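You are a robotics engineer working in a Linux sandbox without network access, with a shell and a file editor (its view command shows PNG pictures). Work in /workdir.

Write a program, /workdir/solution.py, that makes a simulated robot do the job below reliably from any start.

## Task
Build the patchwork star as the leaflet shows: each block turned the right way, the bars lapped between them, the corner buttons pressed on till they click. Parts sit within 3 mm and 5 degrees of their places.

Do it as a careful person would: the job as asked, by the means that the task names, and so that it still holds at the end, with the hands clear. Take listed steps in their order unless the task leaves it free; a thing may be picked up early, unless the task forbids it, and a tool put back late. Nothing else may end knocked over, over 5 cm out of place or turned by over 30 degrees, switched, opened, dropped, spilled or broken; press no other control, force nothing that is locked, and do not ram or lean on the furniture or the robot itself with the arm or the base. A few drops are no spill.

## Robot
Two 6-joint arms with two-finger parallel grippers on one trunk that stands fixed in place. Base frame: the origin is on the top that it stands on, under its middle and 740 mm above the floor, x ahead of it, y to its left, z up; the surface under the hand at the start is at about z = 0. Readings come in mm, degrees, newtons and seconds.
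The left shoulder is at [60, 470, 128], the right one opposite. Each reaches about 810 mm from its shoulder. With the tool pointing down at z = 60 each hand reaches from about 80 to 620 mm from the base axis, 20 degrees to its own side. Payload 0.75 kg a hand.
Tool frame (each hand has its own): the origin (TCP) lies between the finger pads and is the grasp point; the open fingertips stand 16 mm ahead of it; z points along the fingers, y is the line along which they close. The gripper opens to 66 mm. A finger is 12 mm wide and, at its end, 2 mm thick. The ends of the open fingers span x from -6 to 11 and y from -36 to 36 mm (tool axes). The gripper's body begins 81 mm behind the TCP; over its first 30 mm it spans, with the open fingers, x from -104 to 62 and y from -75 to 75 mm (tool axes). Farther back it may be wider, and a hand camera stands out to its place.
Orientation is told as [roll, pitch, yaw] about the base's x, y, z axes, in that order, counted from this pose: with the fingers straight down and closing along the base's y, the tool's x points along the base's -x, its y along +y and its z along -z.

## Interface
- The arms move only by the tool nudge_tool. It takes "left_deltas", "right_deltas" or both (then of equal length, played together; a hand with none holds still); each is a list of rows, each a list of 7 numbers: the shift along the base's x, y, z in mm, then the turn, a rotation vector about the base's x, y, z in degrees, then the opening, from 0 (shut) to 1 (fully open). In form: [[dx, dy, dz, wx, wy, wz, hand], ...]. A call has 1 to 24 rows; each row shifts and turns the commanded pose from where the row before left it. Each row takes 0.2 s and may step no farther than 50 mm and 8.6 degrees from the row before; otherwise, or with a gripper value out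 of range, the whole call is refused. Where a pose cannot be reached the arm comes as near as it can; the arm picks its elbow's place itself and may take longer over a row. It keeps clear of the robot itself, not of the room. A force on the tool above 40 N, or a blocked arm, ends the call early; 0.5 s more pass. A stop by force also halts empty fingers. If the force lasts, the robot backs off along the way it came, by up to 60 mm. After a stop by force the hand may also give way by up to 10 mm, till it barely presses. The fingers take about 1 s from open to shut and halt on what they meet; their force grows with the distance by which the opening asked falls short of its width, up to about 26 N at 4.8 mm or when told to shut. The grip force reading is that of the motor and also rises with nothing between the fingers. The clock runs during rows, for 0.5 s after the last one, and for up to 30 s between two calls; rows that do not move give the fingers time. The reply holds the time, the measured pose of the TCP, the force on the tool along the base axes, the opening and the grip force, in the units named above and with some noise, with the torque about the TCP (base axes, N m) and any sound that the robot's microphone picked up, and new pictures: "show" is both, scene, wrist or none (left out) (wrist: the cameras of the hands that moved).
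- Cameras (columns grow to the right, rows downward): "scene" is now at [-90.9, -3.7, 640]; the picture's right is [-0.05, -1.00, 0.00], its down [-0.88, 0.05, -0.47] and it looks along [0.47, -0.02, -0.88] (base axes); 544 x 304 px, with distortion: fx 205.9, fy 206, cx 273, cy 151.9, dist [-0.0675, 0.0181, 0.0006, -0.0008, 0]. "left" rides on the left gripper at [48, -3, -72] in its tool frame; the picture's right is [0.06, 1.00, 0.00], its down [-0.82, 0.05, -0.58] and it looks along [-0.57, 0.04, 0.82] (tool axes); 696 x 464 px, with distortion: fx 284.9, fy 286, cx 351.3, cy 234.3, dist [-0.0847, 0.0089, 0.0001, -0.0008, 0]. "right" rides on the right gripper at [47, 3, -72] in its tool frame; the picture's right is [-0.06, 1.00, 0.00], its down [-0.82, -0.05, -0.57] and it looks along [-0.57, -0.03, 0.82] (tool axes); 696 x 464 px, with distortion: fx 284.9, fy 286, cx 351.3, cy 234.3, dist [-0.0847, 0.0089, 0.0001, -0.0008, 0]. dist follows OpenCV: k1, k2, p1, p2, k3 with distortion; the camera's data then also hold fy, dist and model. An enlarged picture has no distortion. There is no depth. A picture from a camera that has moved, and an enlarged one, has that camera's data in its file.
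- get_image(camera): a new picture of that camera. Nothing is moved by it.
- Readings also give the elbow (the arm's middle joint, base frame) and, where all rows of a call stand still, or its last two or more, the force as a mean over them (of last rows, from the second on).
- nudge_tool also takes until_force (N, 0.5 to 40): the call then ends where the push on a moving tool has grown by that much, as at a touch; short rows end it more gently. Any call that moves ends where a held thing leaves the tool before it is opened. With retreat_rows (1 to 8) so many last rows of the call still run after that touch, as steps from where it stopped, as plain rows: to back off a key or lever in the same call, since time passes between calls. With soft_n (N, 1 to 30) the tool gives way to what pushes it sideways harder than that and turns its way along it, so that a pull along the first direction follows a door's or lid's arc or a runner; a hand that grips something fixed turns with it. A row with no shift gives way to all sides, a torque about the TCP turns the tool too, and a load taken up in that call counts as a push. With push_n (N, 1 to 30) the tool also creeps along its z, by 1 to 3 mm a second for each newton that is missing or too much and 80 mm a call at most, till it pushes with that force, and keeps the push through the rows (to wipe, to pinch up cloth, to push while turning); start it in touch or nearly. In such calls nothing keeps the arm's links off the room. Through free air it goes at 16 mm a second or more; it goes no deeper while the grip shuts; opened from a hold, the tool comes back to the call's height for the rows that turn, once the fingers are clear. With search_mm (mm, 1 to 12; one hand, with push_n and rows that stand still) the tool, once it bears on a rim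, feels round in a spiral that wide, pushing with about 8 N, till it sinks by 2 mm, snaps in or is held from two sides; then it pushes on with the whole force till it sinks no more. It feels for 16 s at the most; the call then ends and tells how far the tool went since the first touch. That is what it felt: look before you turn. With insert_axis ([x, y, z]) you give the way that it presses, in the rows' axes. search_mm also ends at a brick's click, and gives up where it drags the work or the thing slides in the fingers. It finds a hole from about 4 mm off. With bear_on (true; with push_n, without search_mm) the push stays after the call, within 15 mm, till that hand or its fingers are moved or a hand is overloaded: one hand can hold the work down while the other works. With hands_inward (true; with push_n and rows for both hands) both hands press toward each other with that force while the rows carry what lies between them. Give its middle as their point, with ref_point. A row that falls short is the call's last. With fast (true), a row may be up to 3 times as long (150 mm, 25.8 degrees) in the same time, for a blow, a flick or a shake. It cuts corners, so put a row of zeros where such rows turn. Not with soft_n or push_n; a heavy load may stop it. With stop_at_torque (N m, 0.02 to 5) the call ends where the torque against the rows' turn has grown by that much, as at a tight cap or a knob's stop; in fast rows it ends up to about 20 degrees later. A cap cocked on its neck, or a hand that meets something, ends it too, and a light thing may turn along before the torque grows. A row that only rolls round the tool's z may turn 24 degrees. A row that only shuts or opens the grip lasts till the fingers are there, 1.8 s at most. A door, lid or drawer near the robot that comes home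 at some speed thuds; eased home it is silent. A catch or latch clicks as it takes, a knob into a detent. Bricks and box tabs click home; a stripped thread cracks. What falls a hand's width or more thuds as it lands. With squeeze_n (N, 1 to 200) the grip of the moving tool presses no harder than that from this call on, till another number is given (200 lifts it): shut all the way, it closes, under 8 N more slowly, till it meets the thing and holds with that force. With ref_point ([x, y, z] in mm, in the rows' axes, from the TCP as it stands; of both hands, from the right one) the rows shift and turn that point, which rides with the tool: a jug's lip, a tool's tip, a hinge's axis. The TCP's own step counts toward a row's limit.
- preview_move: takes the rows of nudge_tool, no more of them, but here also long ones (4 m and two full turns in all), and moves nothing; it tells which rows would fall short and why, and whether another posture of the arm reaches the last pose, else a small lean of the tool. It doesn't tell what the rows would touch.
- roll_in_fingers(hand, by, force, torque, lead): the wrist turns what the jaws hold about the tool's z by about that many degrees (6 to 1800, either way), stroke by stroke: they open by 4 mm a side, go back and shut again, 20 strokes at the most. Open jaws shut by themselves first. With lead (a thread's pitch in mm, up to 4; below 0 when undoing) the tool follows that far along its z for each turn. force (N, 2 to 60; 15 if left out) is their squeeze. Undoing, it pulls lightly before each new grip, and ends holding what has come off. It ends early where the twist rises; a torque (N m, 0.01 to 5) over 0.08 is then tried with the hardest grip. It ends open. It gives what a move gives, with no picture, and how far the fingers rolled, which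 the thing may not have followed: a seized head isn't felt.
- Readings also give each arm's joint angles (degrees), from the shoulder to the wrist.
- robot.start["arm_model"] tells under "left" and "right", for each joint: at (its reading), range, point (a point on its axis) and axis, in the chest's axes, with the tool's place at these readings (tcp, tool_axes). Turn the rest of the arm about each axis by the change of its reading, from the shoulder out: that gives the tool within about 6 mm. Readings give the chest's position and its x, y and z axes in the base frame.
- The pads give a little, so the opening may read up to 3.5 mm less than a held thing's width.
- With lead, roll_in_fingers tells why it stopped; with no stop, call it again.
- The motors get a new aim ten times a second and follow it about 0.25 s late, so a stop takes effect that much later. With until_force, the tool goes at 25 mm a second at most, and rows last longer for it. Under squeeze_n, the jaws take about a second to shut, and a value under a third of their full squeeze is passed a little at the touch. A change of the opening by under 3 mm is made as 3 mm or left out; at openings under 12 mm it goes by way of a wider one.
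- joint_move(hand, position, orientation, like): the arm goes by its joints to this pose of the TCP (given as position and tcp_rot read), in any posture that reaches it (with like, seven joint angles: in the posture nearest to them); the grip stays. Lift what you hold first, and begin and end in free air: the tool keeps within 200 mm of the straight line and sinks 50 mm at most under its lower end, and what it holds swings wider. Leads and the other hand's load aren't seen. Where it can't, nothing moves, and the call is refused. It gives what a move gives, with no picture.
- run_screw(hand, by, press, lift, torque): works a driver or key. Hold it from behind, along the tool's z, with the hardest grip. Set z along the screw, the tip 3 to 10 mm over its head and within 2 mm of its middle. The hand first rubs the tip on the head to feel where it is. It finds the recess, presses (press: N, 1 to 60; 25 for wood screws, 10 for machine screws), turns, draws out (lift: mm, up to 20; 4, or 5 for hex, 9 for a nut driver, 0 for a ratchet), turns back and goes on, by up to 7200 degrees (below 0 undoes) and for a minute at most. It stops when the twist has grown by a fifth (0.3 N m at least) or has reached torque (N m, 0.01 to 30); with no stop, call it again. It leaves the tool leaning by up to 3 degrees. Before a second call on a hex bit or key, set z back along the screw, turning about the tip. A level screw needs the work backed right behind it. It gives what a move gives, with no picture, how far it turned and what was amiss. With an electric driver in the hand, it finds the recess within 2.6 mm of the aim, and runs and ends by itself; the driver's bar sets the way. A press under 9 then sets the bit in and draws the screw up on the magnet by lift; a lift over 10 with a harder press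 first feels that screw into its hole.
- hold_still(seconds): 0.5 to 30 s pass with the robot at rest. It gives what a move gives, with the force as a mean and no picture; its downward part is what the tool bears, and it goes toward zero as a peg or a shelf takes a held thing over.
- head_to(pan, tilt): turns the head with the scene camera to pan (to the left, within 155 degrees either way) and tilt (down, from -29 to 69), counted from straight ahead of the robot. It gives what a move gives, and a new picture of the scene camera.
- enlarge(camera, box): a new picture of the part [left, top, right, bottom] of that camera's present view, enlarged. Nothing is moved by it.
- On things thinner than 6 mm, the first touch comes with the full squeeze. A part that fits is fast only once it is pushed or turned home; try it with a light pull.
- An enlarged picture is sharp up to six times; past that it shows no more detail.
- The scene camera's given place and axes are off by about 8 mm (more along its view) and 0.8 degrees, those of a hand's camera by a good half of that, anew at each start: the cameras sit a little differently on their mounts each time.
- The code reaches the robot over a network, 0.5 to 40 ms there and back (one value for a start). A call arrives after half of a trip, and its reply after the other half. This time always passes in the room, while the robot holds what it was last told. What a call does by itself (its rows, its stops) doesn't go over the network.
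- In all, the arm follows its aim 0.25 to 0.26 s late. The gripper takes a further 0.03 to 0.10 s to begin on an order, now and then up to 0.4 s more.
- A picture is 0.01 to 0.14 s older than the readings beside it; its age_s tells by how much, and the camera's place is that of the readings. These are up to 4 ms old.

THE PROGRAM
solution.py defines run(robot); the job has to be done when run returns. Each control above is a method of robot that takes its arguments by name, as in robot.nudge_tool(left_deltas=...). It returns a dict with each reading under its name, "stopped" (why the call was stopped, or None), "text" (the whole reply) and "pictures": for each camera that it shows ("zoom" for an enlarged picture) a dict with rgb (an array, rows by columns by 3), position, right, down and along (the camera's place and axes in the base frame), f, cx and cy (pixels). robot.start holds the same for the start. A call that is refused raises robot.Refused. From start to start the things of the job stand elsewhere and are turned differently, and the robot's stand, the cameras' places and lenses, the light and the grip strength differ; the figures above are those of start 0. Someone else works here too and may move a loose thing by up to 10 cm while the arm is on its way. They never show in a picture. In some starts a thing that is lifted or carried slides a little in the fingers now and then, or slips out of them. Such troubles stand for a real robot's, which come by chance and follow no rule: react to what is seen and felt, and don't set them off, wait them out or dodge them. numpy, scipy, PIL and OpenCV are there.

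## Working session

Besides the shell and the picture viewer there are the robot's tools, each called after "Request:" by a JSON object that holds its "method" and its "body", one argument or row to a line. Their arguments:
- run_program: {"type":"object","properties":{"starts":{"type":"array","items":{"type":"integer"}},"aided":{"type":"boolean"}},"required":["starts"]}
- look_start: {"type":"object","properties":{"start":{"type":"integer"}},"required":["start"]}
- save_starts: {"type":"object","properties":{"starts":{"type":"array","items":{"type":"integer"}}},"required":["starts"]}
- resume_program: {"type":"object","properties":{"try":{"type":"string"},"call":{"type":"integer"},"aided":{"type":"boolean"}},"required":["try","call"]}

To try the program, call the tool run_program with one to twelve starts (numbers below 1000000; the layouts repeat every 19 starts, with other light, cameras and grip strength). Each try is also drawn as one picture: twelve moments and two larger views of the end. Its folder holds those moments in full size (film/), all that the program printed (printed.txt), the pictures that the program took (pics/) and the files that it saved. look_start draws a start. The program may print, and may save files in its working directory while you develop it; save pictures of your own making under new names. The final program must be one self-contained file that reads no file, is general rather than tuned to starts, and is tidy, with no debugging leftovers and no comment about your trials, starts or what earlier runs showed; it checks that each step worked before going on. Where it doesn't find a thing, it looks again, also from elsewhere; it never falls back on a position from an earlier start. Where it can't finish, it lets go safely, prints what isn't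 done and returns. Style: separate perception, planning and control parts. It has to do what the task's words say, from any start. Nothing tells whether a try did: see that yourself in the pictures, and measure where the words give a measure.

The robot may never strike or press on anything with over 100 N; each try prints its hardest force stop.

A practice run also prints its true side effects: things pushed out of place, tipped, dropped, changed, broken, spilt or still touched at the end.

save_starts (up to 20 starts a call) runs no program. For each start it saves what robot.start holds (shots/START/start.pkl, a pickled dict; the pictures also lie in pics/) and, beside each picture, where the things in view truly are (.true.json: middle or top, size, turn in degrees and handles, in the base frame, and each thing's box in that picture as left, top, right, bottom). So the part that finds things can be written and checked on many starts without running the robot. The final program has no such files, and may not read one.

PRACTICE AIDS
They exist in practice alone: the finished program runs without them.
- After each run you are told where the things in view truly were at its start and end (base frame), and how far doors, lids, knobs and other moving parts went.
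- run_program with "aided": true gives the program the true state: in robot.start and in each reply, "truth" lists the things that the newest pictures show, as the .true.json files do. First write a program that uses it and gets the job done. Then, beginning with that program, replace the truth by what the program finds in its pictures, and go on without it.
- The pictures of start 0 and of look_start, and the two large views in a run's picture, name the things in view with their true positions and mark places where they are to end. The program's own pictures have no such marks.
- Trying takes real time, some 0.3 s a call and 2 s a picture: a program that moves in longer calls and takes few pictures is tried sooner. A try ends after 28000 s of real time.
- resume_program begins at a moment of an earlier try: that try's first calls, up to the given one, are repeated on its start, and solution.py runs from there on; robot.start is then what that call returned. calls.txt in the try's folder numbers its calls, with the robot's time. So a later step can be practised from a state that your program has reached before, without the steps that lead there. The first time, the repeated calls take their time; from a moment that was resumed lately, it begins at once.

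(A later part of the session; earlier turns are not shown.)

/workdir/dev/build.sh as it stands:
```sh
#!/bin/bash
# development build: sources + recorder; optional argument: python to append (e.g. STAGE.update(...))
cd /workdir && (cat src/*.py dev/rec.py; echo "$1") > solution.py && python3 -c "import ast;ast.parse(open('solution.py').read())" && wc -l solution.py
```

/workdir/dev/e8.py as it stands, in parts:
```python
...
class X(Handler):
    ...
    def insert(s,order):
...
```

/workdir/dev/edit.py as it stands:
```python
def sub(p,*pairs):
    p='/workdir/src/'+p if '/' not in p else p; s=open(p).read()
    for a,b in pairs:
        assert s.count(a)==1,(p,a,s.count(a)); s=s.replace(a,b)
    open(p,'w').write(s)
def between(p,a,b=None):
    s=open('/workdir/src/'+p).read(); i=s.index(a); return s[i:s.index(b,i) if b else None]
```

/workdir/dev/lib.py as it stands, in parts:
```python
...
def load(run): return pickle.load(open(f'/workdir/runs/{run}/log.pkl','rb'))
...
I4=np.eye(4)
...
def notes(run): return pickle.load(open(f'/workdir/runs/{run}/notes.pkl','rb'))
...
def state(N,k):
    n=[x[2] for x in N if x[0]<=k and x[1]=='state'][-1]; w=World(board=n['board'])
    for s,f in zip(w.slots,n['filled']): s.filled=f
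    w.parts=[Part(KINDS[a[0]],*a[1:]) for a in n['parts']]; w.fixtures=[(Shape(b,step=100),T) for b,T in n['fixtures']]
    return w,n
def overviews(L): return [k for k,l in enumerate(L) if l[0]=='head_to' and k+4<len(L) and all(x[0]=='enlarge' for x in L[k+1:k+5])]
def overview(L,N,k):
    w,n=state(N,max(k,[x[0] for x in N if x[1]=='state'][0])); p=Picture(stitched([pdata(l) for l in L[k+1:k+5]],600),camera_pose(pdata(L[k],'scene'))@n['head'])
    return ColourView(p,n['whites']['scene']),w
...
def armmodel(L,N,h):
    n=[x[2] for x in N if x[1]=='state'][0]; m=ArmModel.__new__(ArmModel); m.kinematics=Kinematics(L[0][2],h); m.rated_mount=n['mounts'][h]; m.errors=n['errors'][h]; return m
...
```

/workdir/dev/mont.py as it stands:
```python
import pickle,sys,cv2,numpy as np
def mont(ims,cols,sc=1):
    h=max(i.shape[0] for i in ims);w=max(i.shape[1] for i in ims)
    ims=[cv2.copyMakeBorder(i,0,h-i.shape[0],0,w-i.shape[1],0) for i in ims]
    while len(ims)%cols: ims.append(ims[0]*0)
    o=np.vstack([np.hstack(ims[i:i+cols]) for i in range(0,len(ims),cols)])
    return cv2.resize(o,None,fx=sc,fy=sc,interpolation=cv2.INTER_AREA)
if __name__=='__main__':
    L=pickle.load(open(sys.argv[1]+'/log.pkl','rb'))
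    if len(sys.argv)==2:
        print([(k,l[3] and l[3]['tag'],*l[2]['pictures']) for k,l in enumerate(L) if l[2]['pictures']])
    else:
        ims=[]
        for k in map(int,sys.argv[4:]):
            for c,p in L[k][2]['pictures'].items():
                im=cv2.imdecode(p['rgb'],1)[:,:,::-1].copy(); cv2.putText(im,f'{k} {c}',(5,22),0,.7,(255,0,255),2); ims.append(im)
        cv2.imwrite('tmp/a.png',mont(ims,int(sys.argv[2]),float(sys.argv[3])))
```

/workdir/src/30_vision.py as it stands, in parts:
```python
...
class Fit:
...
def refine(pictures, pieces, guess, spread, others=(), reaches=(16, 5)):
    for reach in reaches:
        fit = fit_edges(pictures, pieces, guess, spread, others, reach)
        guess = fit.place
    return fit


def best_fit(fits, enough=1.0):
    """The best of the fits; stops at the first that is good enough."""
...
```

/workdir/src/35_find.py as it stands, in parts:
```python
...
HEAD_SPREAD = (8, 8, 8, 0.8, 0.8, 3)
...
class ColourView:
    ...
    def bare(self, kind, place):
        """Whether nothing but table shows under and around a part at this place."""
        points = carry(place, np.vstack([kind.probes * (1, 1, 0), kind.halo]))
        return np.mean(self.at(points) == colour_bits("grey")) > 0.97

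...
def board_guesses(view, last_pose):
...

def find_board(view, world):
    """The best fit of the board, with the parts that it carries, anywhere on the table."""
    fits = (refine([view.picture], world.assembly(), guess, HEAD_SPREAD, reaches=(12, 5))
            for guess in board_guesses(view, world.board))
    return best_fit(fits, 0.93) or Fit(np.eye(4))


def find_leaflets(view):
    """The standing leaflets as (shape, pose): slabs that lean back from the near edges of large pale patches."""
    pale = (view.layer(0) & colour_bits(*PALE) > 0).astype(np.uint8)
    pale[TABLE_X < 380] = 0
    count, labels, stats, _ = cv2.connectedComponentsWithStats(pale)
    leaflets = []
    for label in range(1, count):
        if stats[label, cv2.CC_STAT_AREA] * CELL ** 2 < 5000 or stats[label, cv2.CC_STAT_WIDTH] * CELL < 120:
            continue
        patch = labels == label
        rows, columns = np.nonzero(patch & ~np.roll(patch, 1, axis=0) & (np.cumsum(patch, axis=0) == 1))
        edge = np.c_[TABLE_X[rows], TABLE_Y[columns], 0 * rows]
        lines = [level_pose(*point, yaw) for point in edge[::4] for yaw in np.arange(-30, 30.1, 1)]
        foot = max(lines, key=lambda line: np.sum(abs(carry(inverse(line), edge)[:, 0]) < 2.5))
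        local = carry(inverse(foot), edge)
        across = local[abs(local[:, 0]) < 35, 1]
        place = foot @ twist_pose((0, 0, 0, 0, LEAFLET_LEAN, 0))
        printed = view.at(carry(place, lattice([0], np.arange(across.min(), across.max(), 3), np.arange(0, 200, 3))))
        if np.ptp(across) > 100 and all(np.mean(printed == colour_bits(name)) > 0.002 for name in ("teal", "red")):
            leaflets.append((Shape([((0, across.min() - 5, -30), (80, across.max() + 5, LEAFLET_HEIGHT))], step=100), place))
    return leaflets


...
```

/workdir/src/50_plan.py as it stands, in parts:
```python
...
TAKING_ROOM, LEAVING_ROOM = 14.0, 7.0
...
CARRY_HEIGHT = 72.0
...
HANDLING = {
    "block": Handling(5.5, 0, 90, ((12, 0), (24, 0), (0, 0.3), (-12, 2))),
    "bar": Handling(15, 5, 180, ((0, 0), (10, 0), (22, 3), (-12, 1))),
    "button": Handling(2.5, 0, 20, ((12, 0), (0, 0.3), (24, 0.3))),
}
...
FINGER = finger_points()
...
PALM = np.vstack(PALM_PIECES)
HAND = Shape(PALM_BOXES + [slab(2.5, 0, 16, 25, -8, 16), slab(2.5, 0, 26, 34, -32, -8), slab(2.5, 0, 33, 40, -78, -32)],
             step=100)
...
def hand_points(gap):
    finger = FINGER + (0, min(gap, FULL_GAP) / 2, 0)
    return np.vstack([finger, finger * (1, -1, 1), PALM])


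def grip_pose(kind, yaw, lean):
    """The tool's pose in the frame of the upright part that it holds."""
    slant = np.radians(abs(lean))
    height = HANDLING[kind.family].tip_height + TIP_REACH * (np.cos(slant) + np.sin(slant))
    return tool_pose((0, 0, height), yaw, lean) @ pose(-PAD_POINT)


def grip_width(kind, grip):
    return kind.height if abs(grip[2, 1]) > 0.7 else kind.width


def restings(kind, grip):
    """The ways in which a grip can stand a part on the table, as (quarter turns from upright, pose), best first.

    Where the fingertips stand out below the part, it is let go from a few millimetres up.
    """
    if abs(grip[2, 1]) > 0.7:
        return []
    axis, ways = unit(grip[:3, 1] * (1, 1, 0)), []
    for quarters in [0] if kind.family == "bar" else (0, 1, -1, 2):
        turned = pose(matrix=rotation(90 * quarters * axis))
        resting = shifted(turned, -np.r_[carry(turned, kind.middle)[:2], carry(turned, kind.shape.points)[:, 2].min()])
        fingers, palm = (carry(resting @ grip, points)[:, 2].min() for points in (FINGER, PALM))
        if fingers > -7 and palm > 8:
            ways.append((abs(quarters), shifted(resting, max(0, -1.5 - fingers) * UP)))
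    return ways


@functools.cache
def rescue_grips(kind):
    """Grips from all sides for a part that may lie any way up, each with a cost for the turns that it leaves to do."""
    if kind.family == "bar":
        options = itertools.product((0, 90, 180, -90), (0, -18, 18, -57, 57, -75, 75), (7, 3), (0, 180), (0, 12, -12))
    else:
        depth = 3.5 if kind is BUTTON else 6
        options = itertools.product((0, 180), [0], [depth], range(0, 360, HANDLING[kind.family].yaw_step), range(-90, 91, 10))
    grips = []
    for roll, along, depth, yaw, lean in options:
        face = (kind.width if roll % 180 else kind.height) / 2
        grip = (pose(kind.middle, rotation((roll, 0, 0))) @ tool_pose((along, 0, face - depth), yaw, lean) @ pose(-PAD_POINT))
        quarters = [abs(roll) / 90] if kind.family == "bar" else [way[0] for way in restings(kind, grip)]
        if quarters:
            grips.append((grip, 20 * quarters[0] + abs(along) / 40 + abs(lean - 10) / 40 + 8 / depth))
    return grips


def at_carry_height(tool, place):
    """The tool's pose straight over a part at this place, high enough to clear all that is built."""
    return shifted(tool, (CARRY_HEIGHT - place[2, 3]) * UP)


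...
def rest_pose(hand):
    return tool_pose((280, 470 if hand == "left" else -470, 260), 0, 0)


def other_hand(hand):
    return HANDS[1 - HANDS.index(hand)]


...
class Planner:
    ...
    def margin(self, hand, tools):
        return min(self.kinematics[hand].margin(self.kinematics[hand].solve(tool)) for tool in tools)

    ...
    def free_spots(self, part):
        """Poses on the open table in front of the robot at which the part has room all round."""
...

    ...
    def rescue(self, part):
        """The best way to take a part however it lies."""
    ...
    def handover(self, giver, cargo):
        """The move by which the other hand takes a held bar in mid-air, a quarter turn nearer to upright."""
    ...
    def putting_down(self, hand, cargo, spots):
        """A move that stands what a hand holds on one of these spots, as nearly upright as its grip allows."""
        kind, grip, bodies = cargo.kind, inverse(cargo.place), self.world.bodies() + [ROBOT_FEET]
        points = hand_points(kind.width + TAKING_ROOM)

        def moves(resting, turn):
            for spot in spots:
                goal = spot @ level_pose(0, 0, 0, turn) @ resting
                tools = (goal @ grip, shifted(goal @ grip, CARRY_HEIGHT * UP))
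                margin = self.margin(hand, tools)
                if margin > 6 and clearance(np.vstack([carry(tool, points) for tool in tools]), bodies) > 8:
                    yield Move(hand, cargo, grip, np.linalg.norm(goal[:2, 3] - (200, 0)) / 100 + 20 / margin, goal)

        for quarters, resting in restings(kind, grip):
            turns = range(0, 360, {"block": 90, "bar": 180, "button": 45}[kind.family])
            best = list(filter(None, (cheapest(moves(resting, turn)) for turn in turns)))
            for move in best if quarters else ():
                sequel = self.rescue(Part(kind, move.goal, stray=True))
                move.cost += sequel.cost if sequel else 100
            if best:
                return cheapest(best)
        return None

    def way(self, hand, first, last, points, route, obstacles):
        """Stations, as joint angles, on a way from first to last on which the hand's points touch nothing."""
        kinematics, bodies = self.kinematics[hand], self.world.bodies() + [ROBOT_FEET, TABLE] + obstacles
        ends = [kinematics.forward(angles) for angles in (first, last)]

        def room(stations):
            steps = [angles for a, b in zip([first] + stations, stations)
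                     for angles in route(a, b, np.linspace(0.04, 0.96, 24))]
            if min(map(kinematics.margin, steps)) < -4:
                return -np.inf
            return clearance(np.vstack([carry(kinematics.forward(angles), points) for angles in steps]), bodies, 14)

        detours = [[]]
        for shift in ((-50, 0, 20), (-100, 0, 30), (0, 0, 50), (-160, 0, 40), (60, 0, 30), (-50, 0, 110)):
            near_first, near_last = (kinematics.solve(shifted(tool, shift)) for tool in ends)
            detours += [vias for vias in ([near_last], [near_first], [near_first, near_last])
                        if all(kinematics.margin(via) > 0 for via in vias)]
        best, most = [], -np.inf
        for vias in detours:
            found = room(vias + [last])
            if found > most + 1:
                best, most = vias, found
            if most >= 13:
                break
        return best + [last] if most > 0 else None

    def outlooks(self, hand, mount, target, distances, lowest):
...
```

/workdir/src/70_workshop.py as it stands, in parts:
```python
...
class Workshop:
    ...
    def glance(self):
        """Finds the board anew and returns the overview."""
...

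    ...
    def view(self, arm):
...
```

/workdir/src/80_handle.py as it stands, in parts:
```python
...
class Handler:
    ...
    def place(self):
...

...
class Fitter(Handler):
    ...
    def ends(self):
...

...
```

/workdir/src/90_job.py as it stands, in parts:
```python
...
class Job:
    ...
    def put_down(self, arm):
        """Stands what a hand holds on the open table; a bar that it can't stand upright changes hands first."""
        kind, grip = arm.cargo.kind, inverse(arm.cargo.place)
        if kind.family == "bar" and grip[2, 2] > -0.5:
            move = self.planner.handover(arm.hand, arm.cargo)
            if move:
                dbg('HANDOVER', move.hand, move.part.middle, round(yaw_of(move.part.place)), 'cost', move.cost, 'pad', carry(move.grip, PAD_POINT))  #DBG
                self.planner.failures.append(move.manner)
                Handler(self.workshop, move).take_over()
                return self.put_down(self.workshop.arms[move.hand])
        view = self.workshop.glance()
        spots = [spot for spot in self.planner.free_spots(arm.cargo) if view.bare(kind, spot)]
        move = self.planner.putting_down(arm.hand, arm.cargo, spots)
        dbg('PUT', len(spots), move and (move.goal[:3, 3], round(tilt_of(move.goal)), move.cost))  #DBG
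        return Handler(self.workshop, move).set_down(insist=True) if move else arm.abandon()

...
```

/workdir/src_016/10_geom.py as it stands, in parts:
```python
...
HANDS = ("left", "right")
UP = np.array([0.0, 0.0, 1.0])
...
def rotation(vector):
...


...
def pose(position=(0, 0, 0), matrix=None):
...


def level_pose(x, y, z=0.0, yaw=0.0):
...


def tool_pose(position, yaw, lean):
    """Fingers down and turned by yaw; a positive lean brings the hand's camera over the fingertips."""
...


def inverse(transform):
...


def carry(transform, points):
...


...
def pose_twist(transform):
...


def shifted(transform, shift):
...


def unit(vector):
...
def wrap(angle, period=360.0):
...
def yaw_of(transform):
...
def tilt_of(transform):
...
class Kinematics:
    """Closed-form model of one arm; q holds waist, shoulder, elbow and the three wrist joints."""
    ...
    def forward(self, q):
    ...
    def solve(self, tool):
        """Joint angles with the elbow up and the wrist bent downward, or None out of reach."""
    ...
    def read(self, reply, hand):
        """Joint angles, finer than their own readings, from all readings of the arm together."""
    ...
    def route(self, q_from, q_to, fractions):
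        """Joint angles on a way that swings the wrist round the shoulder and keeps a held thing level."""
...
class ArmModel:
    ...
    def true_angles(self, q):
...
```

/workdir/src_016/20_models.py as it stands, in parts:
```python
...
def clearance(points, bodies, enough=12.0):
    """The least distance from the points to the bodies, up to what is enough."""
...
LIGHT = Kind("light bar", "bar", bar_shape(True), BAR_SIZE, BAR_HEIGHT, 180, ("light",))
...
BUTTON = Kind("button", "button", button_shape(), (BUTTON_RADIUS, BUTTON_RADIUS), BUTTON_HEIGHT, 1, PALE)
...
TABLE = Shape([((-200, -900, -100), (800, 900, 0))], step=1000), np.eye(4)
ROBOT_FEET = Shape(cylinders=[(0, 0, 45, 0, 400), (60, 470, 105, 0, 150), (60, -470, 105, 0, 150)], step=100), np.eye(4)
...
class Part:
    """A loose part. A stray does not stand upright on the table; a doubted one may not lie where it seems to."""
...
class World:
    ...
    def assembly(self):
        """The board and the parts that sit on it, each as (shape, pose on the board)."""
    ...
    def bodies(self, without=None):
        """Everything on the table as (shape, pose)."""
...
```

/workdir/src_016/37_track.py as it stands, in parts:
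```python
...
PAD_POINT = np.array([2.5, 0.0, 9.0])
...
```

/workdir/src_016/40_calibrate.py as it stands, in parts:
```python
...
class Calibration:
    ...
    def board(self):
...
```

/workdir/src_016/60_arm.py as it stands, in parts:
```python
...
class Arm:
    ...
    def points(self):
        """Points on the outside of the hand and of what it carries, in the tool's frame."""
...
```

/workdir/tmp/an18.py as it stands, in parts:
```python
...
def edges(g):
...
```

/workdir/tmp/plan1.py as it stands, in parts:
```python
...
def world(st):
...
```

```bash
cd /workdir && sed -n '400,492p;575,600p' runs/021_start216/dbg.txt | cut -c1-130; cat dev/lib.py
```

```text
607 MOVE right dark bar [ 284.38 -383.65] [35.5  0. ] lean 10 reach 584
610 hover 1.0 1.0 [-4.83 -0.45  3.02  0.09 -0.   -0.17]
615 hover 1.0 1.0 [-0.53 -0.01 -0.27  0.06  0.01 -0.03]
616 at part [ 0.11 -0.19  1.13  0.15  0.15  0.  ] [-0.1  0.3  0.6]
617 gripped 15.2 [ 1.2 -0.2  6.2]
619   held 0.97 [-0.01 -0.14  1.38  0.13 -0.02 -0.27]
622   board 0.93 607 [ 0.51 -0.85  0.59  0.44 -0.56 -0.1 ]
622   held 0.97 [-0.    0.01  0.17  0.12 -0.03  0.04]
622 look [ 1.98  0.41 63.32  0.44] [1.7 1.9 0.4]
628   board 0.92 516 [-0.12 -0.1   0.43  0.41 -0.53 -0.02]
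629   head 0.96
629   held 0.94 [ 0.6   0.22 -0.75  0.07 -1.37 -0.3 ]
629 look [ 0.77  0.11 37.86 -0.28] [1.3 1.9 0.1]
631 ready [-0.62  0.17 29.4   0.11] [ 3.8  4.2 -1.4]
632 tap [ 0.83 -0.24 23.34 -0.06] [0.4 1.3 1.4]
633   board 0.86 395 [-0.2   0.21  0.64  0.4  -0.49  0.11]
634   head 0.96
634   held 0.97 [-1.84 -0.1   0.5   0.06  1.09  0.17]
634 look [-1.7  -0.59 24.93  0.02] [-0.6  1.3  0. ]
636   board 0.91 408 [ 0.15 -0.27  0.55  0.28 -0.4  -0.08]
637   head 0.96
637   held 0.99 [ 0.04  0.08 -0.13  0.09  0.09  0.03]
637 look [-1.21 -0.57 24.36 -0.07] [ 0.1  1.2 -1.2]
639   board 0.91 428 [-0.02  0.13  0.67  0.42 -0.48  0.  ]
640   head 0.97
640   held 0.98 [-0.45  0.39 -1.58 -0.02  0.77  0.17]
640 look [-2.21 -1.2  28.94  0.02] [ 0.3  0.7 -0.4]
642   board 0.87 515 [-0.06  0.18  0.4   0.37 -0.45 -0.11]
643   head 0.97
643   held 1.0 [ 0.04  0.04 -0.17  0.01  0.03  0.06]
643 look [-2.59 -2.26 29.01  0.11] [-1.5 -1.7 -1.3]
646   board 0.94 541 [ 0.15 -0.32  0.6   0.4  -0.47  0.04]
647   head 0.97
647   held 1.0 [-0.13 -0.03 -0.   -0.03  0.    0.02]
647 look [ 0.47  1.03 38.42 -0.07] [-0.1  0.1 -0.1]
649 ready [ 0.    0.89 30.16  0.12] [-2.9 -5.1 -0.3]
650 tap [-0.87 -0.7  24.03  0.09] [2.1 3.6 0.2]
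651   board 0.91 428 [ 0.09 -0.15  0.58  0.33 -0.46  0.06]
652   head 0.96
652   held 0.97 [ 0.22 -0.01  0.13 -0.01 -0.04  0.  ]
652 look [-0.63 -0.67 23.89  0.05] [ 2.4  3.2 -0.3]
653 tap [-1.09 -0.3  14.67  0.07] [-0.3  0.5  2.3]
654   board 0.89 453 [-0.19  0.57  0.63  0.31 -0.44 -0.1 ]
655   head 0.96
655   held 0.93 [ 2.15  0.07 -0.56 -0.04 -0.94 -0.21]
655 look [ 0.66 -0.31 15.75 -0.03] [0.1 0.6 3.1]
657   board 0.92 399 [-0.18 -0.26  0.73  0.39 -0.34  0.09]
658   head 0.96
658   held 0.96 [-0.55 -0.06  0.18 -0.05  0.02  0.02]
658 look [-0.31 -0.47 19.37 -0.02] [ 1.4  2.3 -0.3]
660   board 0.93 446 [ 0.25 -0.08  0.54  0.36 -0.53  0.02]
661   head 0.96
661   held 0.98 [-1.7  -0.03  0.34 -0.02  0.96  0.14]
661 look [-2.53 -0.26 27.    0.05] [ 1.   0.9 -1. ]
663   board 0.89 501 [-0.16 -0.1   0.57  0.38 -0.44 -0.03]
664   head 0.96
664   held 0.98 [-0.1  -0.   -0.07 -0.03  0.03  0.01]
664 look [-3.3  -1.13 26.48  0.19] [ 0.2  0.2 -0.8]
666   board 0.83 514 [ 0.11  0.13  0.71  0.49 -0.46  0.  ]
667   head 0.97
667   held 1.0 [-0.06 -0.01  0.02  0.   -0.01  0.03]
667 look [-4.35 -1.74 28.56  0.06] [0.5 0.3 0.1]
669   board 0.86 559 [ 0.03 -0.17  0.28  0.45 -0.49  0.06]
670   head 0.97
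670   held 1.0 [-0.12  0.    0.02  0.01 -0.02  0.01]
670 look [-5.21 -2.09 33.44 -0.04] [ 3.   2.8 -0.2]
673   board 0.93 539 [-0.12 -0.03  0.56  0.44 -0.42 -0.06]
674   head 0.97
674   held 0.9 [ 0.12 -0.01 -0.03 -0.03  0.01 -0.01]
674 look [ 1.04 -0.08 38.01  0.15] [-0.3 -0.3 -0.7]
676 ready [ 1.06 -1.36 25.93  0.08] [-4.  -4.7 -1. ]
677   board 0.92 425 [-0.14  0.24  0.5   0.39 -0.43  0.05]
678   head 0.97
678   held 0.99 [ 0.11  0.03 -0.06  0.03  0.02  0.03]
678 look [ 0.91 -1.42 25.83  0.05] [-3.6 -3.6  0.1]
679 tap [ 0.88  0.35 13.51 -0.2 ] [ 2.9  3.3 -0.1]
680   board 0.91 407 [ 0.03 -0.27  0.31  0.28 -0.44 -0.01]
681   head 0.97
681   held 0.96 [ 0.19 -0.03  0.15 -0.03 -0.15 -0.03]
681 look [ 1.38  0.43 14.46 -0.26] [ 2.7  3.6 -1.4]
682 tap [ 1.65  0.61 13.48 -0.13] [-1.9 -0.9  7.8]
683 tap [ 1.55  0.7  13.48 -0.17] [-2.9 -3.5  4.7]
684 tap [ 1.58  0.76 13.59 -0.14] [-4.5 -2.9  6.2]
685 tap [ 1.65  0.7  13.95 -0.19] [-1.  -2.4  6.9]
686   board 0.92 342 [-0.01  0.25  0.59  0.3  -0.43 -0.05]
687   head 0.97
687   held 0.98 [-0.23 -0.11  0.39  0.    0.63  0.22]
687 look [-0.08 -0.51  6.85  0.15] [-1.2 -1.3  0.2]
688 sink [-0.34  0.42  4.79 -0.07] [ 2.9  4.7 -0.6]
688 RESULT dark bar [35.5  0. ] tries 3
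692   board 0.95 774 [ 0.06  0.08  0.47  0.43 -0.46  0.03]
693   head 0.97
693 CHECK 0.99 [ 0.11  0.45 -0.11 -0.1   0.02 -0.22]
828 MOVE left dark bar [188.43  -0.27] [-35.5   0. ] lean 10 reach 586
830 hover 1.0 1.0 [-1.15  0.74 -0.05  0.    0.02  0.27]
833 hover 1.0 1.0 [-0.08 -0.22 -0.01 -0.    0.05 -0.01]
835 at part [ 0.3   0.59  0.06 -0.17  0.24 -0.05] [-0.7  3.9  0.1]
836 gripped 15.2 [-1.2  2.4  0.3]
838   held 0.99 [-0.02  0.66 -0.09 -0.    0.05 -0.09]
840   board 0.89 577 [ 0.25  0.89  0.25 -0.38 -0.1   0.24]
840   held 0.99 [ 0.01 -0.01  0.11 -0.   -0.01 -0.02]
840 look [-1.62  0.9  62.49 -0.09] [-2.4  3.2 -2.3]
844   board 0.91 513 [ 0.15  0.08  0.39 -0.36 -0.16 -0.03]
845   head 0.93
845   held 0.98 [ 1.02  0.03 -0.44 -0.    0.06 -0.03]
845 look [ 0.81 -0.99 36.52  0.15] [-0.2  1.1 -1.7]
847 ready [ 0.38 -0.36 29.77  0.14] [ 0.1  0.6 -1.9]
848 tap [-0.16  0.33 28.38  0.25] [ 2.4 -2.2  3.6]
849 tap [-0.24  0.56 28.43  0.15] [-2.5  3.5  1.3]
850 tap [-0.57  1.   28.76 -0.04] [-1.2  0.1  7.4]
851 tap [-1.69  2.7  29.18 -0.07] [-3.1  4.7  4.9]
852   board 0.89 492 [-0.05 -0.35  0.5  -0.31  0.04 -0.03]
853   head 0.93
853   held 0.99 [ 0.24 -0.01  0.4   0.   -0.93 -0.21]
853 look [-1.11  2.81 28.12 -0.27] [-2.8  2.9  4.6]
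855   board 0.91 539 [-0.06  0.09  0.57 -0.41 -0.03  0.05]
856   head 0.93
856   held 0.98 [ 0.2   0.01  0.01 -0.    0.07  0.01]
856 look [-1.43  2.95 38.14 -0.07] [ 1.5 -1.3 -0.1]
import pickle,sys,glob,time,types
import numpy as np, cv2
src=''.join(open(f).read() for f in sorted(glob.glob('/workdir/src/*.py')))
exec(compile(src,'src','exec'),globals())
sys.path.insert(0,'/workdir/dev')
from mont import mont
np.set_printoptions(suppress=True,precision=2,linewidth=200)
def load(run): return pickle.load(open(f'/workdir/runs/{run}/log.pkl','rb'))
def pdata(entry,cam=None):
    ps=entry[2]['pictures']; p=dict(ps[cam or next(iter(ps))]); p['rgb']=cv2.imdecode(p['rgb'],1); return p
def canvas(pic,sc=1): return cv2.resize(pic.rgb[:,:,::-1],None,fx=sc,fy=sc,interpolation=cv2.INTER_CUBIC)
def dots(im,pic,P,col=(255,0,0),r=None):
    r=r or max(.9,im.shape[1]/pic.size[0]*.3)
    sc=im.shape[1]/pic.size[0]
    for u in pic.project(P):
        if abs(u).max()<5000:
            p=((u+.5)*sc-.5)*16; cv2.circle(im,(int(p[0]),int(p[1])),int(r*16),col,-1,cv2.LINE_AA,4)
    return im
def shade(im,pic):
    sc=im.shape[1]/pic.size[0]
    for h in pic.shadows:
        s=np.vstack([np.linspace(a,b,60) for a,b in zip(h,np.roll(h,-1,0))]); dots(im,pic,carry(pic.place,np.c_[s,np.ones(len(s))]*50),(0,255,0),.7)
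    return im
I4=np.eye(4)
VERB=[0]
def dbg(*a):
    if VERB[0]: print(*[round(float(v),2) if isinstance(v,float) else v for v in a])
def calib(st):
    x,M,B=pickle.load(open('/workdir/tmp/cal.pkl','rb'))[st]; return x,M,B
def handpic(L,k,h,cal,cam=None):
    x,M,B=cal; K=Kinematics(L[0][2],h); o=x[12*HANDS.index(h):][:12]; r=L[k][2]
    T=K.forward(K.read(r,h)+o[:6]); C=T@M[h]@twist_pose(o[6:])
    return Picture(pdata(L[k],cam),C,[carry(T,c) for s in(-1,1) for c in finger_corners(r[h+'_finger_gap'],s)]),T
def residuals(pic,pieces,place,others=()):
    P,Tn=visible_edges(pic,pieces,place,others); px=pic.project(P); al=pic.project(P+.1*Tn)-px; n=al[:,::-1]*(-1,1)/np.linalg.norm(al,axis=1,keepdims=True)
    f,s=pic.edges_across(px,n,3); v=s*np.exp(-.5*(f/1.2)**2); t=v.sum(1)
    return P,(v*f).sum(1)/(t+1e-9),t/(t+.2),n
def show(pic,pieces,place,others=(),sc=2,im=None):
    P,r,w,n=residuals(pic,pieces,place,others); im=shade(canvas(pic,sc),pic) if im is None else im
    dots(im,pic,P[w>.4],(255,0,0)); dots(im,pic,P[w<=.4],(0,0,255)); return im
PAL=np.zeros((2100,3),np.uint8)
for n_,c_ in dict(grey=(110,110,110),cream=(255,255,255),board=(150,220,240),light=(0,140,255),dark=(20,50,110),red=(0,0,230),teal=(160,160,0),yellow=(0,240,240)).items(): PAL[colour_bits(n_)]=c_
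def scene(run,n=0):
    L=load(run); E=[l for l in L[1:] if l[0]=='enlarge'][4*n:4*n+4]; d=[pdata(l) for l in E]
    return L,Picture(stitched(d,620),camera_pose(d[0]))
def truth_pose(t,dyaw=0): return level_pose(*t['centre'][:2],0,t['yaw']+dyaw)
KINDS={k.name:k for k in (TEAL,RED,YELLOW,LIGHT,DARK,BUTTON)}
def notes(run): return pickle.load(open(f'/workdir/runs/{run}/notes.pkl','rb'))
def looked(L,N,k):
    n=[x[2] for x in N if k in(x[0],x[2].get('k')) and x[1] in('look','check','hover')][0]; h=n['hand']; k=n.get('k',k)
    pic=Picture(pdata(L[k],h),n['cam'],[carry(n['tool'],c) for s in(-1,1) for c in finger_corners(L[k][2][h+'_finger_gap'],s)])
    w=World(board=n['board'])
    for s,f in zip(w.slots,n['filled']): s.filled=f
    return pic,w,KINDS[n['kind']],n
def overlay(L,N,k,sc=2):
    pic,w,kind,n=looked(L,N,k); im=show(pic,w.assembly(),w.board,[(kind.shape,n['place'])],sc)
    P,r,t,_=residuals(pic,[(kind.shape,I4)],n['place'],w.bodies()); dots(im,pic,P[t>.4],(0,255,255)); dots(im,pic,P[t<=.4],(255,0,255)); return im
def state(N,k):
    n=[x[2] for x in N if x[0]<=k and x[1]=='state'][-1]; w=World(board=n['board'])
    for s,f in zip(w.slots,n['filled']): s.filled=f
    w.parts=[Part(KINDS[a[0]],*a[1:]) for a in n['parts']]; w.fixtures=[(Shape(b,step=100),T) for b,T in n['fixtures']]
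    return w,n
def overviews(L): return [k for k,l in enumerate(L) if l[0]=='head_to' and k+4<len(L) and all(x[0]=='enlarge' for x in L[k+1:k+5])]
def overview(L,N,k):
    w,n=state(N,max(k,[x[0] for x in N if x[1]=='state'][0])); p=Picture(stitched([pdata(l) for l in L[k+1:k+5]],600),camera_pose(pdata(L[k],'scene'))@n['head'])
    return ColourView(p,n['whites']['scene']),w
def u8(im): return im.clip(0,255).astype(np.uint8)
def armmodel(L,N,h):
    n=[x[2] for x in N if x[1]=='state'][0]; m=ArmModel.__new__(ArmModel); m.kinematics=Kinematics(L[0][2],h); m.rated_mount=n['mounts'][h]; m.errors=n['errors'][h]; return m
def tool_at(L,m,k,h): return m.tool(m.kinematics.read(L[k][2],h))
def moves(run):
    out=[]
    for l in open(f'/workdir/runs/{run}/dbg.txt'):
        w=l.split()
        if w[1]=='MOVE': out.append(dict(k=int(w[0]),hand=w[2],kind=w[3],lean=int(w[-3]),reach=int(w[-1]),ev=[]))
        elif out: out[-1]['ev'].append((int(w[0]),w[1]))
    return out

def keep(*a,**k): pass
def seek_views(N,k):
    n=[x[2] for x in N if x[0]==k and x[1]=='seek'][0]
    return [ColourView(Picture({**d,'rgb':cv2.imdecode(d['rgb'],1)},place,bl),white) for d,place,bl,white in n['views']],KINDS[n['kind']],n['spot']
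TRIED=[]
```

```bash
cd /workdir && cat > tmp/q.py <<'E'
exec(open('dev/lib.py').read())
N=notes('021_start216')
for k,w,n in N:
    if w=='state' and 500<k<1000: print(k,n['board'][:2,3],round(yaw_of(n['board']),1),sum(n['filled']))
E
python3 tmp/q.py; grep -n -iE "board|dark" runs/021_start216/printed.txt | head; ls runs/021_start216 | head -20
```

```text
524 [406.46  34.38] -89.1 11
542 [406.46  34.38] -89.1 11
569 [406.33  34.17] -89.0 12
607 [408.69  34.08] -89.3 13
693 [407.88  33.89] -89.4 14
709 [407.88  33.89] -89.4 14
742 [406.48  33.85] -89.2 15
780 [407.07  33.78] -89.4 15
780 [407.07  33.78] -89.4 15
828 [407.22  33.66] 90.6 15
968 [406.9   33.37] 90.7 15
4:Setback: the dark bar does not go in.
5:Setback: the dark bar does not go in.
6:Setback: the dark bar does not go in.
7:Setback: the dark bar does not go in.
8:Setback: the dark bar does not go in.
9:Setback: the dark bar does not go in.
10:Setback: the dark bar does not go in.
11:Setback: the dark bar does not go in.
12:Setback: the dark bar does not go in.
13:Setback: the dark bar does not go in.
calls.txt
dbg.txt
film
film.png
log.pkl
notes.pkl
pics
printed.txt
solution.py
```

```bash
cd /workdir && cat > tmp/q.py <<'E'
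exec(open('dev/lib.py').read())
import os
for d in sorted(glob.glob('runs/01[0-7]_start*')+glob.glob('runs/021_*')):
    if not os.path.exists(d+'/log.pkl'): continue
    L=pickle.load(open(d+'/log.pkl','rb')); last=None
    for k,l in enumerate(L):
        t=l[2].get('truth')
        if not t: continue
        b=[x for x in t if 'board' in x['name']]
        if not b: continue
        b=b[0]; cur=np.r_[b['centre'][:2],b['yaw']]
        if last is not None and (np.linalg.norm((cur-last)[:2])>8 or abs(wrap(cur[2]-last[2]))>3): print(d,k,last,cur)
        last=cur
E
python3 tmp/q.py 2>&1 | tail -30
cat > tmp/q2.py <<'E'
exec(open('dev/lib.py').read())
L=load('021_start216');N=notes('021_start216')
for k in overviews(L):
    if 740<k<830:
        v,w=overview(L,N,k); print(k,L[k][1],round(yaw_of(w.board)))
        for yaw in (0,180):
            f=refine([v.picture],w.assembly(),w.board@level_pose(0,0,0,yaw),HEAD_SPREAD,reaches=(12,5)); print('  ',yaw,round(f.quality,3),len(f.points),pose_twist(inverse(w.board)@f.place))
E
python3 tmp/q2.py
```

```text
runs/010_start14 25 [ 389.   17. -171.] [ 355.    0. -173.]
runs/012_start5 484 [377. 128. -85.] [368. 129. -81.]
runs/012_start5 486 [367. 129. -81.] [359. 127. -79.]
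runs/012_start5 489 [359. 127. -79.] [346. 124. -75.]
runs/013_start103 733 [357. 124. -92.] [359. 144. -97.]
runs/013_start104 303 [394.  91. -92.] [405.  51. -75.]
runs/017_start202 31 [353. -39. -96.] [323. -44. -96.]
runs/021_start214 15 [394. 119. -92.] [371.  70. -93.]
760 {'pan': 0, 'tilt': 55} -89
   0 0.972 2642 [ 0.09  0.58 -0.19  0.16 -0.44 -0.25]
   180 0.952 2473 [  0.18   0.73  -0.34  -0.58  -0.25 179.78]
765 {'pan': -25, 'tilt': 55} -89
   0 0.967 2572 [ 2.31  0.59 -0.1   0.02 -0.25 -0.2 ]
   180 0.936 2392 [  2.33   0.69  -0.2   -0.35  -0.02 179.81]
770 {'pan': 25, 'tilt': 55} -89
   0 0.973 2561 [-1.91 -1.51  1.38  0.23 -0.32 -0.16]
   180 0.948 2488 [ -1.82  -1.34   1.21  -0.48  -0.38 179.83]
806 {'pan': 0, 'tilt': 55} -89
   0 0.844 2643 [-0.05  0.03 -0.15  0.21 -0.39  0.01]
   180 0.841 2473 [   0.07    0.2    -0.31    0.57    0.34 -179.99]
824 {'pan': 0, 'tilt': 55} -89
   0 0.967 2643 [ 0.02  0.09 -0.29  0.17 -0.45 -0.02]
   180 0.952 2473 [  0.12   0.17  -0.36  -0.62  -0.24 179.99]
```

```bash
cd /workdir && cat dev/edit.py dev/resume.py && grep -nE "MOVE|RESULT|CHECK|SETBACK|SURVEY|RESCUE|VISIT|FOUND|STAGE|stage|PUT|HANDOVER" runs/021_start214/dbg.txt | cut -c1-170 | tail -32 | head -16; grep -nE "MOVE|RESULT|CHECK|SETBACK|SURVEY|RESCUE|VISIT|FOUND|STAGE|stage|PUT|HANDOVER" runs/021_start210/dbg.txt | cut -c1-170 | tail -45 | head -12
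```

```text
def sub(p,*pairs):
    p='/workdir/src/'+p if '/' not in p else p; s=open(p).read()
    for a,b in pairs:
        assert s.count(a)==1,(p,a,s.count(a)); s=s.replace(a,b)
    open(p,'w').write(s)
def between(p,a,b=None):
    s=open('/workdir/src/'+p).read(); i=s.index(a); return s[i:s.index(b,i) if b else None]
"""python3 dev/resume.py RUN_startK:CALL ... : dev build that goes on from the moments after drops, to the end of that family"""
import sys; sys.path.insert(0,'/workdir/dev'); from lib import *
import base64,subprocess,re
out=[]
for arg in sys.argv[1:]:
    run,k=arg.split(':'); k=int(k); L=load(run); N=notes(run)
    ks,n=[(x[0],x[2]) for x in N if x[0]<k and x[1]=='state'][-1]
    start=dict(L[0][2]); start['pictures']={c:{**p,'rgb':np.zeros((2,2,3),np.uint8)} for c,p in start['pictures'].items()}; start.pop('truth',None)
    taken=None
    for l in open(f'/workdir/runs/{run}/dbg.txt'):
        w=l.split()
        if ks<=int(w[0])<k and w[1] in('MOVE','RESCUE'): taken=np.array(re.search(r'\[([^\]]*)\]',l)[1].split()[:2],float)
    family=[s.kind.family for s,f in zip(star_slots(),n['filled']) if not f][0]
    out.append(dict(start=start,state=n,taken=taken,clock=L[k][2]['clock'],family=family))
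open('/workdir/tmp/append.py','w').write(f'import base64\nRESUMES+=pickle.loads(base64.b64decode({base64.b64encode(pickle.dumps(out))!r}))\n')
subprocess.run('/workdir/dev/build.sh; cat /workdir/tmp/append.py >> /workdir/solution.py',shell=True)
169:311 RESULT teal block [71. 71.] tries 1
171:315 CHECK 1.0 [ 0.47  0.28 -0.14  0.34 -0.34  0.23]
172:315 MOVE right light bar [ 373.84 -118.59] [   0.  -106.5] lean 10 reach 580
178:328 STAGED light bar [249.88  15.78  72.8 ] 0.75 0
179:330 SETBACK staged drop
198:354 FOUND True [246.31  16.89  36.99] 14
199:354 SURVEY 11 11
200:354 RESCUE left light bar [246.31  16.89  36.99] cost 4.78 room 14.0 pad [ 0.  0. 21.] dir [-0.21  0.   -0.98]
206:368 PUT 140 (array([130., -30.,   0.]), 0, np.float64(1.2709942172106032))
207:368 SETBACK the left hand finds no free way
208:373 PUT 140 (array([130., -30.,   0.]), 0, np.float64(1.2709942172106032))
209:373 SETBACK the left hand finds no free way
210:378 PUT 140 (array([130., -30.,   0.]), 0, np.float64(1.2709942172106032))
211:378 SETBACK the left hand finds no free way
212:383 PUT 140 (array([130., -30.,   0.]), 0, np.float64(1.2709942172106032))
213:383 SETBACK the left hand finds no free way
267:431 MOVE right light bar [ 324.93 -264.72] [   0.  -106.5] lean 10 reach 506
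290:452 RESULT light bar [   0.  -106.5] tries 1
292:456 CHECK 1.0 [-0.28 -0.17 -0.83  0.02  0.36 -0.02]
293:456 MOVE right light bar [ 288.69 -221.3 ] [  0.  -35.5] lean 10 reach 537
315:478 RESULT light bar [  0.  -35.5] tries 1
317:482 CHECK 0.99 [ 0.66  0.03 -0.86 -0.01 -0.5   0.14]
318:482 MOVE left light bar [162.87 119.87] [ 0.  35.5] lean 10 reach 571
324:496 STAGED light bar [378.53   2.74  73.  ] 0.98 0
325:498 SETBACK staged drop
341:523 FOUND True [394.21   2.44  38.24] 61
342:523 SURVEY 9 9
343:523 SETBACK the light bar can't be gripped
```

```bash
cd /workdir && python3 - <<'E'
import sys; sys.path.insert(0,'dev')
from edit import *
sub('35_find.py',(between('35_find.py','def find_board','def find_leaflets'),'''def find_board(view, world):
    """The best fit of the board, with the parts that it carries, anywhere on the table.

    A half-built star looks much the same from several sides, so a fit that turns it far counts for less.
    """
    def fit_from(guess):
        fit = refine([view.picture], world.assembly(), guess, HEAD_SPREAD, reaches=(12, 5))
        if world.board is not None and abs(yaw_of(inverse(world.board) @ fit.place)) > 45:
            fit.quality -= 0.1
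        return fit

    return best_fit(map(fit_from, board_guesses(view, world.board)), 0.93) or Fit(np.eye(4))


'''))
E
cat > tmp/q.py <<'E'
exec(open('dev/lib.py').read())
L=load('021_start214');N=notes('021_start214')
w,n=state(N,368); print(w.board[:2,3],yaw_of(w.board),[(p.kind.name,p.place[:2,3].round(),round(yaw_of(p.place))) for p in w.parts])
m=armmodel(L,N,'left'); K={h:Kinematics(L[0][2],h) for h in HANDS}
st=[p for p in w.parts if p.stray][0]; w.parts.remove(st)
pl=Planner(w,K)
q=m.true_angles(m.kinematics.read(L[368][2],'left')); T=K['left'].forward(q); print(q,T[:3,3],yaw_of(T),tilt_of(T))
grip=tool_pose((0,0,21),0,12)@pose(-PAD_POINT)
for yaw in (0,180):
    grip=tool_pose((0,0,21),yaw,12)@pose(-PAD_POINT)
    cargo=Part(LIGHT,inverse(grip)); print('cargo at',(T@cargo.place)[:3,3],yaw_of(T@cargo.place))
    mv=pl.putting_down('left',cargo,pl.free_spots(cargo)); print(mv.goal[:3,3],yaw_of(mv.goal))
    last=K['left'].solve(shifted(mv.goal,CARRY_HEIGHT*UP)@grip); print(last)
    pts=np.vstack([hand_points(16),carry(cargo.place,LIGHT.shape.points[::3])])
    for a in K['left'].route(q,last,np.linspace(0,1,11)):
        P=carry(K['left'].forward(a),pts); print(a.round(),K['left'].forward(a)[:3,3].round(),round(K['left'].margin(a)),[round(clearance(P,b,30)) for b in (w.bodies(),[ROBOT_FEET],[TABLE])])
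E
python3 tmp/q.py
```

```text
[370.8   67.83] -93.32018373636821 [('light bar', array([354., -75.]), 178), ('dark bar', array([ 344., -209.]), 3), ('dark bar', array([ 368., -260.]), -1), ('dark bar', array([ 378., -302.]), 0), ('dark bar', array([ 239., -428.]), 142), ('light bar', array([ 360., -161.]), 1), ('button', array([290., 319.]), 0), ('button', array([218., 162.]), 0), ('button', array([191., 109.]), 0), ('button', array([203., -13.]), 0), ('light bar', array([250.,  17.]), 141)]Traceback (most recent call last):
  File "/workdir/tmp/q.py", line 7, in <module>
    q=m.true_angles(m.kinematics.read(L[368][2],'left')); T=K['left'].forward(q); print(q,T[:3,3],yaw_of(T),tilt_of(T))
                    ~~~~~~~~~~~~~~~~~^^^^^^^^^^^^^^^^^^
  File "src", line 168, in read
KeyError: 'left_joint angles'
```

```bash
cd /workdir && sed -i 's/L\[368\]/L[363]/' tmp/q.py && python3 tmp/q.py; sed -n 355,368p runs/021_start214/calls.txt | cut -c1-100
```

```text
[370.8   67.83] -93.32018373636821 [('light bar', array([354., -75.]), 178), ('dark bar', array([ 344., -209.]), 3), ('dark bar', array([ 368., -260.]), -1), ('dark bar', array([ 378., -302.]), 0), ('dark bar', array([ 239., -428.]), 142), ('light bar', array([ 360., -161.]), 1), ('button', array([290., 319.]), 0), ('button', array([218., 162.]), 0), ('button', array([191., 109.]), 0), ('button', array([203., -13.]), 0), ('light bar', array([250.,  17.]), 141)]
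[  77.15   18.02   89.53  -24.88   60.78 -131.99] [238.43  17.64 124.36] -41.19278009151122 154.43503541435314
cargo at [249.21  14.65  96.95] 140.80656178472273
[130. -30.   0.] 59.99999999999999
[ 78.59  24.85  80.35   8.66  65.99 135.67]
[  77.   18.   90.  -25.   61. -132.] [238.  18. 124.] 43 [30, 30, 30]
[  77.   19.   89.  -25.   72. -106.] [237.  53. 121.] 51 [30, 30, 30]
[ 77.  19.  88. -21.  82. -81.] [220.  82. 119.] 44 [30, 30, 30]
[ 78.  20.  87. -14.  89. -56.] [191.  99. 116.] 37 [30, 29, 30]
[ 78.  21.  86.  -5.  93. -29.] [158.  99. 114.] 33 [30, 30, 30]
[78. 21. 85.  4. 92. -2.] [129.  86. 111.] 34 [30, 28, 30]
[78. 22. 84. 11. 87. 25.] [109.  62. 109.] 39 [30, 14, 30]
[78. 23. 83. 14. 81. 51.] [101.  34. 107.] 45 [30, 17, 30]
[78. 23. 82. 15. 75. 78.] [105.   7. 105.] 47 [30, -42, 30]
[ 78.  24.  81.  13.  69. 107.] [116. -14. 103.] 46 [30, 20, 30]
[ 79.  25.  80.   9.  66. 136.] [132. -26. 101.] 39 [30, 21, 30]
cargo at [249.21  14.65  96.95] -39.19343821527726
[130. -30.   0.] -120.00000000000001
[ 78.59  24.85  80.35   8.66  65.99 135.67]
[  77.   18.   90.  -25.   61. -132.] [238.  18. 124.] 43 [30, 30, 30]
[  77.   19.   89.  -25.   72. -106.] [237.  53. 121.] 51 [30, 30, 30]
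[ 77.  19.  88. -21.  82. -81.] [220.  82. 119.] 44 [30, 30, 30]
[ 78.  20.  87. -14.  89. -56.] [191.  99. 116.] 37 [30, 29, 30]
[ 78.  21.  86.  -5.  93. -29.] [158.  99. 114.] 33 [30, 30, 30]
[78. 21. 85.  4. 92. -2.] [129.  86. 111.] 34 [30, 28, 30]
[78. 22. 84. 11. 87. 25.] [109.  62. 109.] 39 [30, 14, 30]
[78. 23. 83. 14. 81. 51.] [101.  34. 107.] 45 [30, 17, 30]
[78. 23. 82. 15. 75. 78.] [105.   7. 105.] 47 [30, -42, 30]
[ 78.  24.  81.  13.  69. 107.] [116. -14. 103.] 46 [30, 20, 30]
[ 79.  25.  80.   9.  66. 136.] [132. -26. 101.] 39 [30, 21, 30]
355 593.6 s nudge_tool
356 594.4 s nudge_tool
357 595.9 s nudge_tool
358 596.6 s nudge_tool
359 598.0 s nudge_tool
360 598.7 s nudge_tool
361 599.9 s nudge_tool
362 602.2 s nudge_tool
363 603.0 s nudge_tool
364 604.3 s head_to
365 604.4 s enlarge
366 604.5 s enlarge
367 604.5 s enlarge
368 604.5 s enlarge
```

```bash
cd /workdir && python3 - <<'E'
import sys; sys.path.insert(0,'dev')
from edit import *
sub('50_plan.py',('''        for shift in ((-50, 0, 20), (-100, 0, 30), (0, 0, 50), (-160, 0, 40), (60, 0, 30), (-50, 0, 110)):
            near_first, near_last = (kinematics.solve(shifted(tool, shift)) for tool in ends)
''','''        for ahead, up in ((-50, 20), (-100, 30), (0, 50), (-160, 40), (60, 30), (130, 30), (-50, 110), (200, 30)):
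            near_first, near_last = (kinematics.solve(shifted(tool, (ahead, 0, up))) for tool in ends)
'''))
E
cat > tmp/q.py <<'E'
exec(open('dev/lib.py').read())
L=load('021_start214');N=notes('021_start214')
w,n=state(N,368); K={h:Kinematics(L[0][2],h) for h in HANDS}
st=[p for p in w.parts if p.stray][0]; w.parts.remove(st)
pl=Planner(w,K); rng=np.random.default_rng(0); bad=tot=0
spots=pl.free_spots(Part(LIGHT,I4)); t0=time.time()
near=[s for s in spots if np.linalg.norm(s[:2,3])<200]; print(len(spots),len(near))
while tot<150:
    h=HANDS[rng.integers(2)]; grip=grip_pose(LIGHT,180*rng.integers(2),10)
    a=near[rng.integers(len(near))]; b=level_pose(rng.uniform(220,430),rng.uniform(-200,200),0,rng.uniform(0,360))
    if rng.random()<.5: a,b=b,a
    qs=[K[h].solve(shifted(x,CARRY_HEIGHT*UP)@grip) for x in(a,b)]
    if min(map(K[h].margin,qs))<4: continue
    pts=np.vstack([hand_points(16),carry(inverse(grip),LIGHT.shape.points[::3])])
    if min(clearance(carry(K[h].forward(q),pts),w.bodies()+[ROBOT_FEET]) for q in qs)<2: continue
    tot+=1
    r=pl.way(h,*qs,pts,K[h].route,[(HAND,rest_pose(other_hand(h)))])
    if not r: bad+=1; print(h,a[:2,3],b[:2,3],qs[0].round(),qs[1].round())
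print(bad,tot,time.time()-t0)
E
python3 tmp/q.py
```

```text
309 62
0 150 23.317822694778442
```

```bash
cd /workdir && python3 - <<'E'
import sys; sys.path.insert(0,'dev')
from edit import *
sub('50_plan.py',(between('50_plan.py','def grip_width','def at_carry_height'),'''def grip_width(kind, grip):
    """How wide the part is between the fingers; a bar may also be held by its height or across two edges."""
    roll = np.radians(30 * round(np.degrees(np.arcsin(min(1.0, abs(grip[2, 1])))) / 30))
    return kind.width * np.cos(roll) + kind.height * np.sin(roll)


def restings(kind, grip):
    """The ways in which a grip can stand a part on the table, as (quarter turns from upright, pose), best first.

    Where the fingertips stand out below the part, it is let go from a few millimetres up.
    """
    axis, ways = np.eye(3)[0] if kind.family == "bar" else unit(grip[:3, 1] * (1, 1, 0)), []
    for quarters in (0, 1, -1, 2):
        turned = pose(matrix=rotation(90 * quarters * axis))
        resting = shifted(turned, -np.r_[carry(turned, kind.middle)[:2], carry(turned, kind.shape.points)[:, 2].min()])
        fingers, palm = (carry(resting @ grip, points)[:, 2].min() for points in (FINGER, PALM))
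        if fingers > -7 and palm > 8:
            ways.append((abs(quarters), shifted(resting, max(0, -1.5 - fingers) * UP)))
    return ways


@functools.cache
def rescue_grips(kind):
    """Grips from all sides for a part that may lie any way up, each with a cost for the turns that it leaves to do."""
    if kind.family == "bar":
        rolls = (0, 90, -90, 180, 60, -60, 120, -120)
        options = itertools.product(rolls, (0, -18, 18, -57, 57, -75, 75), (7, 3), (0, 180), (0, 12, -12))
    else:
        depth, yaws = 3.5 if kind is BUTTON else 6, range(0, 360, HANDLING[kind.family].yaw_step)
        options = itertools.product((0, 180), [0], [depth], yaws, range(-90, 91, 10))
    grips = []
    for roll, along, depth, yaw, lean in options:
        pads = (along, 0, (kind.width if roll % 180 else kind.height) / 2 - depth)
        grip = pose(kind.middle, rotation((roll, 0, 0))) @ tool_pose(pads, yaw, lean) @ pose(-PAD_POINT)
        if kind.family == "bar":
            quarters = [3 if roll % 90 else abs(roll) / 90]
        else:
            quarters = [way[0] for way in restings(kind, grip)]
        if quarters:
            grips.append((grip, 20 * quarters[0] + abs(along) / 40 + abs(lean - 10) / 40 + 8 / depth))
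    return grips


'''),
("        points = hand_points(kind.width + TAKING_ROOM)\n\n        def moves","        points = hand_points(grip_width(kind, grip) + TAKING_ROOM)\n\n        def moves"),
("""        return best + [last] if most > 0 else None
""","""        return best + [last] if most > min(0, clearance(carry(ends[0], points), bodies) - 1) else None
"""))
sub('90_job.py',("""        view = self.workshop.glance()
        spots = [spot for spot in self.planner.free_spots(arm.cargo) if view.bare(kind, spot)]
""","""        view, lot = self.workshop.glance(), self.workshop.random
        spots = [spot for spot in self.planner.free_spots(arm.cargo) if view.bare(kind, spot) and lot.random() < 0.7]
"""))
E
python3 - <<'E'
import sys; sys.path.insert(0,'/workdir/dev'); from lib import *
L=load('021_start210');N=notes('021_start210')
w,n=state(N,524); K={h:Kinematics(L[0][2],h) for h in HANDS}
st=[p for p in w.parts if p.stray][0]; pl=Planner(w,K)
t=time.time(); m=pl.rescue(st); print(time.time()-t, m and (m.hand,m.cost,m.room,carry(m.grip,PAD_POINT),m.grip[:3,2],grip_width(LIGHT,m.grip)))
w.parts.remove(st); cargo=Part(LIGHT,inverse(m.grip))
print(pl.handover(m.hand,cargo)); print([(q,r[:3,3]) for q,r in restings(LIGHT,m.grip)])
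t=time.time(); p=pl.putting_down(m.hand,cargo,pl.free_spots(cargo)); print(time.time()-t,p.goal[:3,3],tilt_of(p.goal),p.cost)
E
python3 dev/resume.py 021_start210:498 021_start214:330 021_start216:755
```

```text
1.0323522090911865 ('left', np.float64(67.02474222875463), 14.0, array([ 0.  ,  4.33, 16.5 ]), array([-0.21, -0.85, -0.49]), np.float64(32.248711305964285))
None
[(1, array([ 0., 14.,  8.]))]
3.085796594619751 [172.12 143.     8.  ] 90.0 28.233594775473815
2501 solution.py
```

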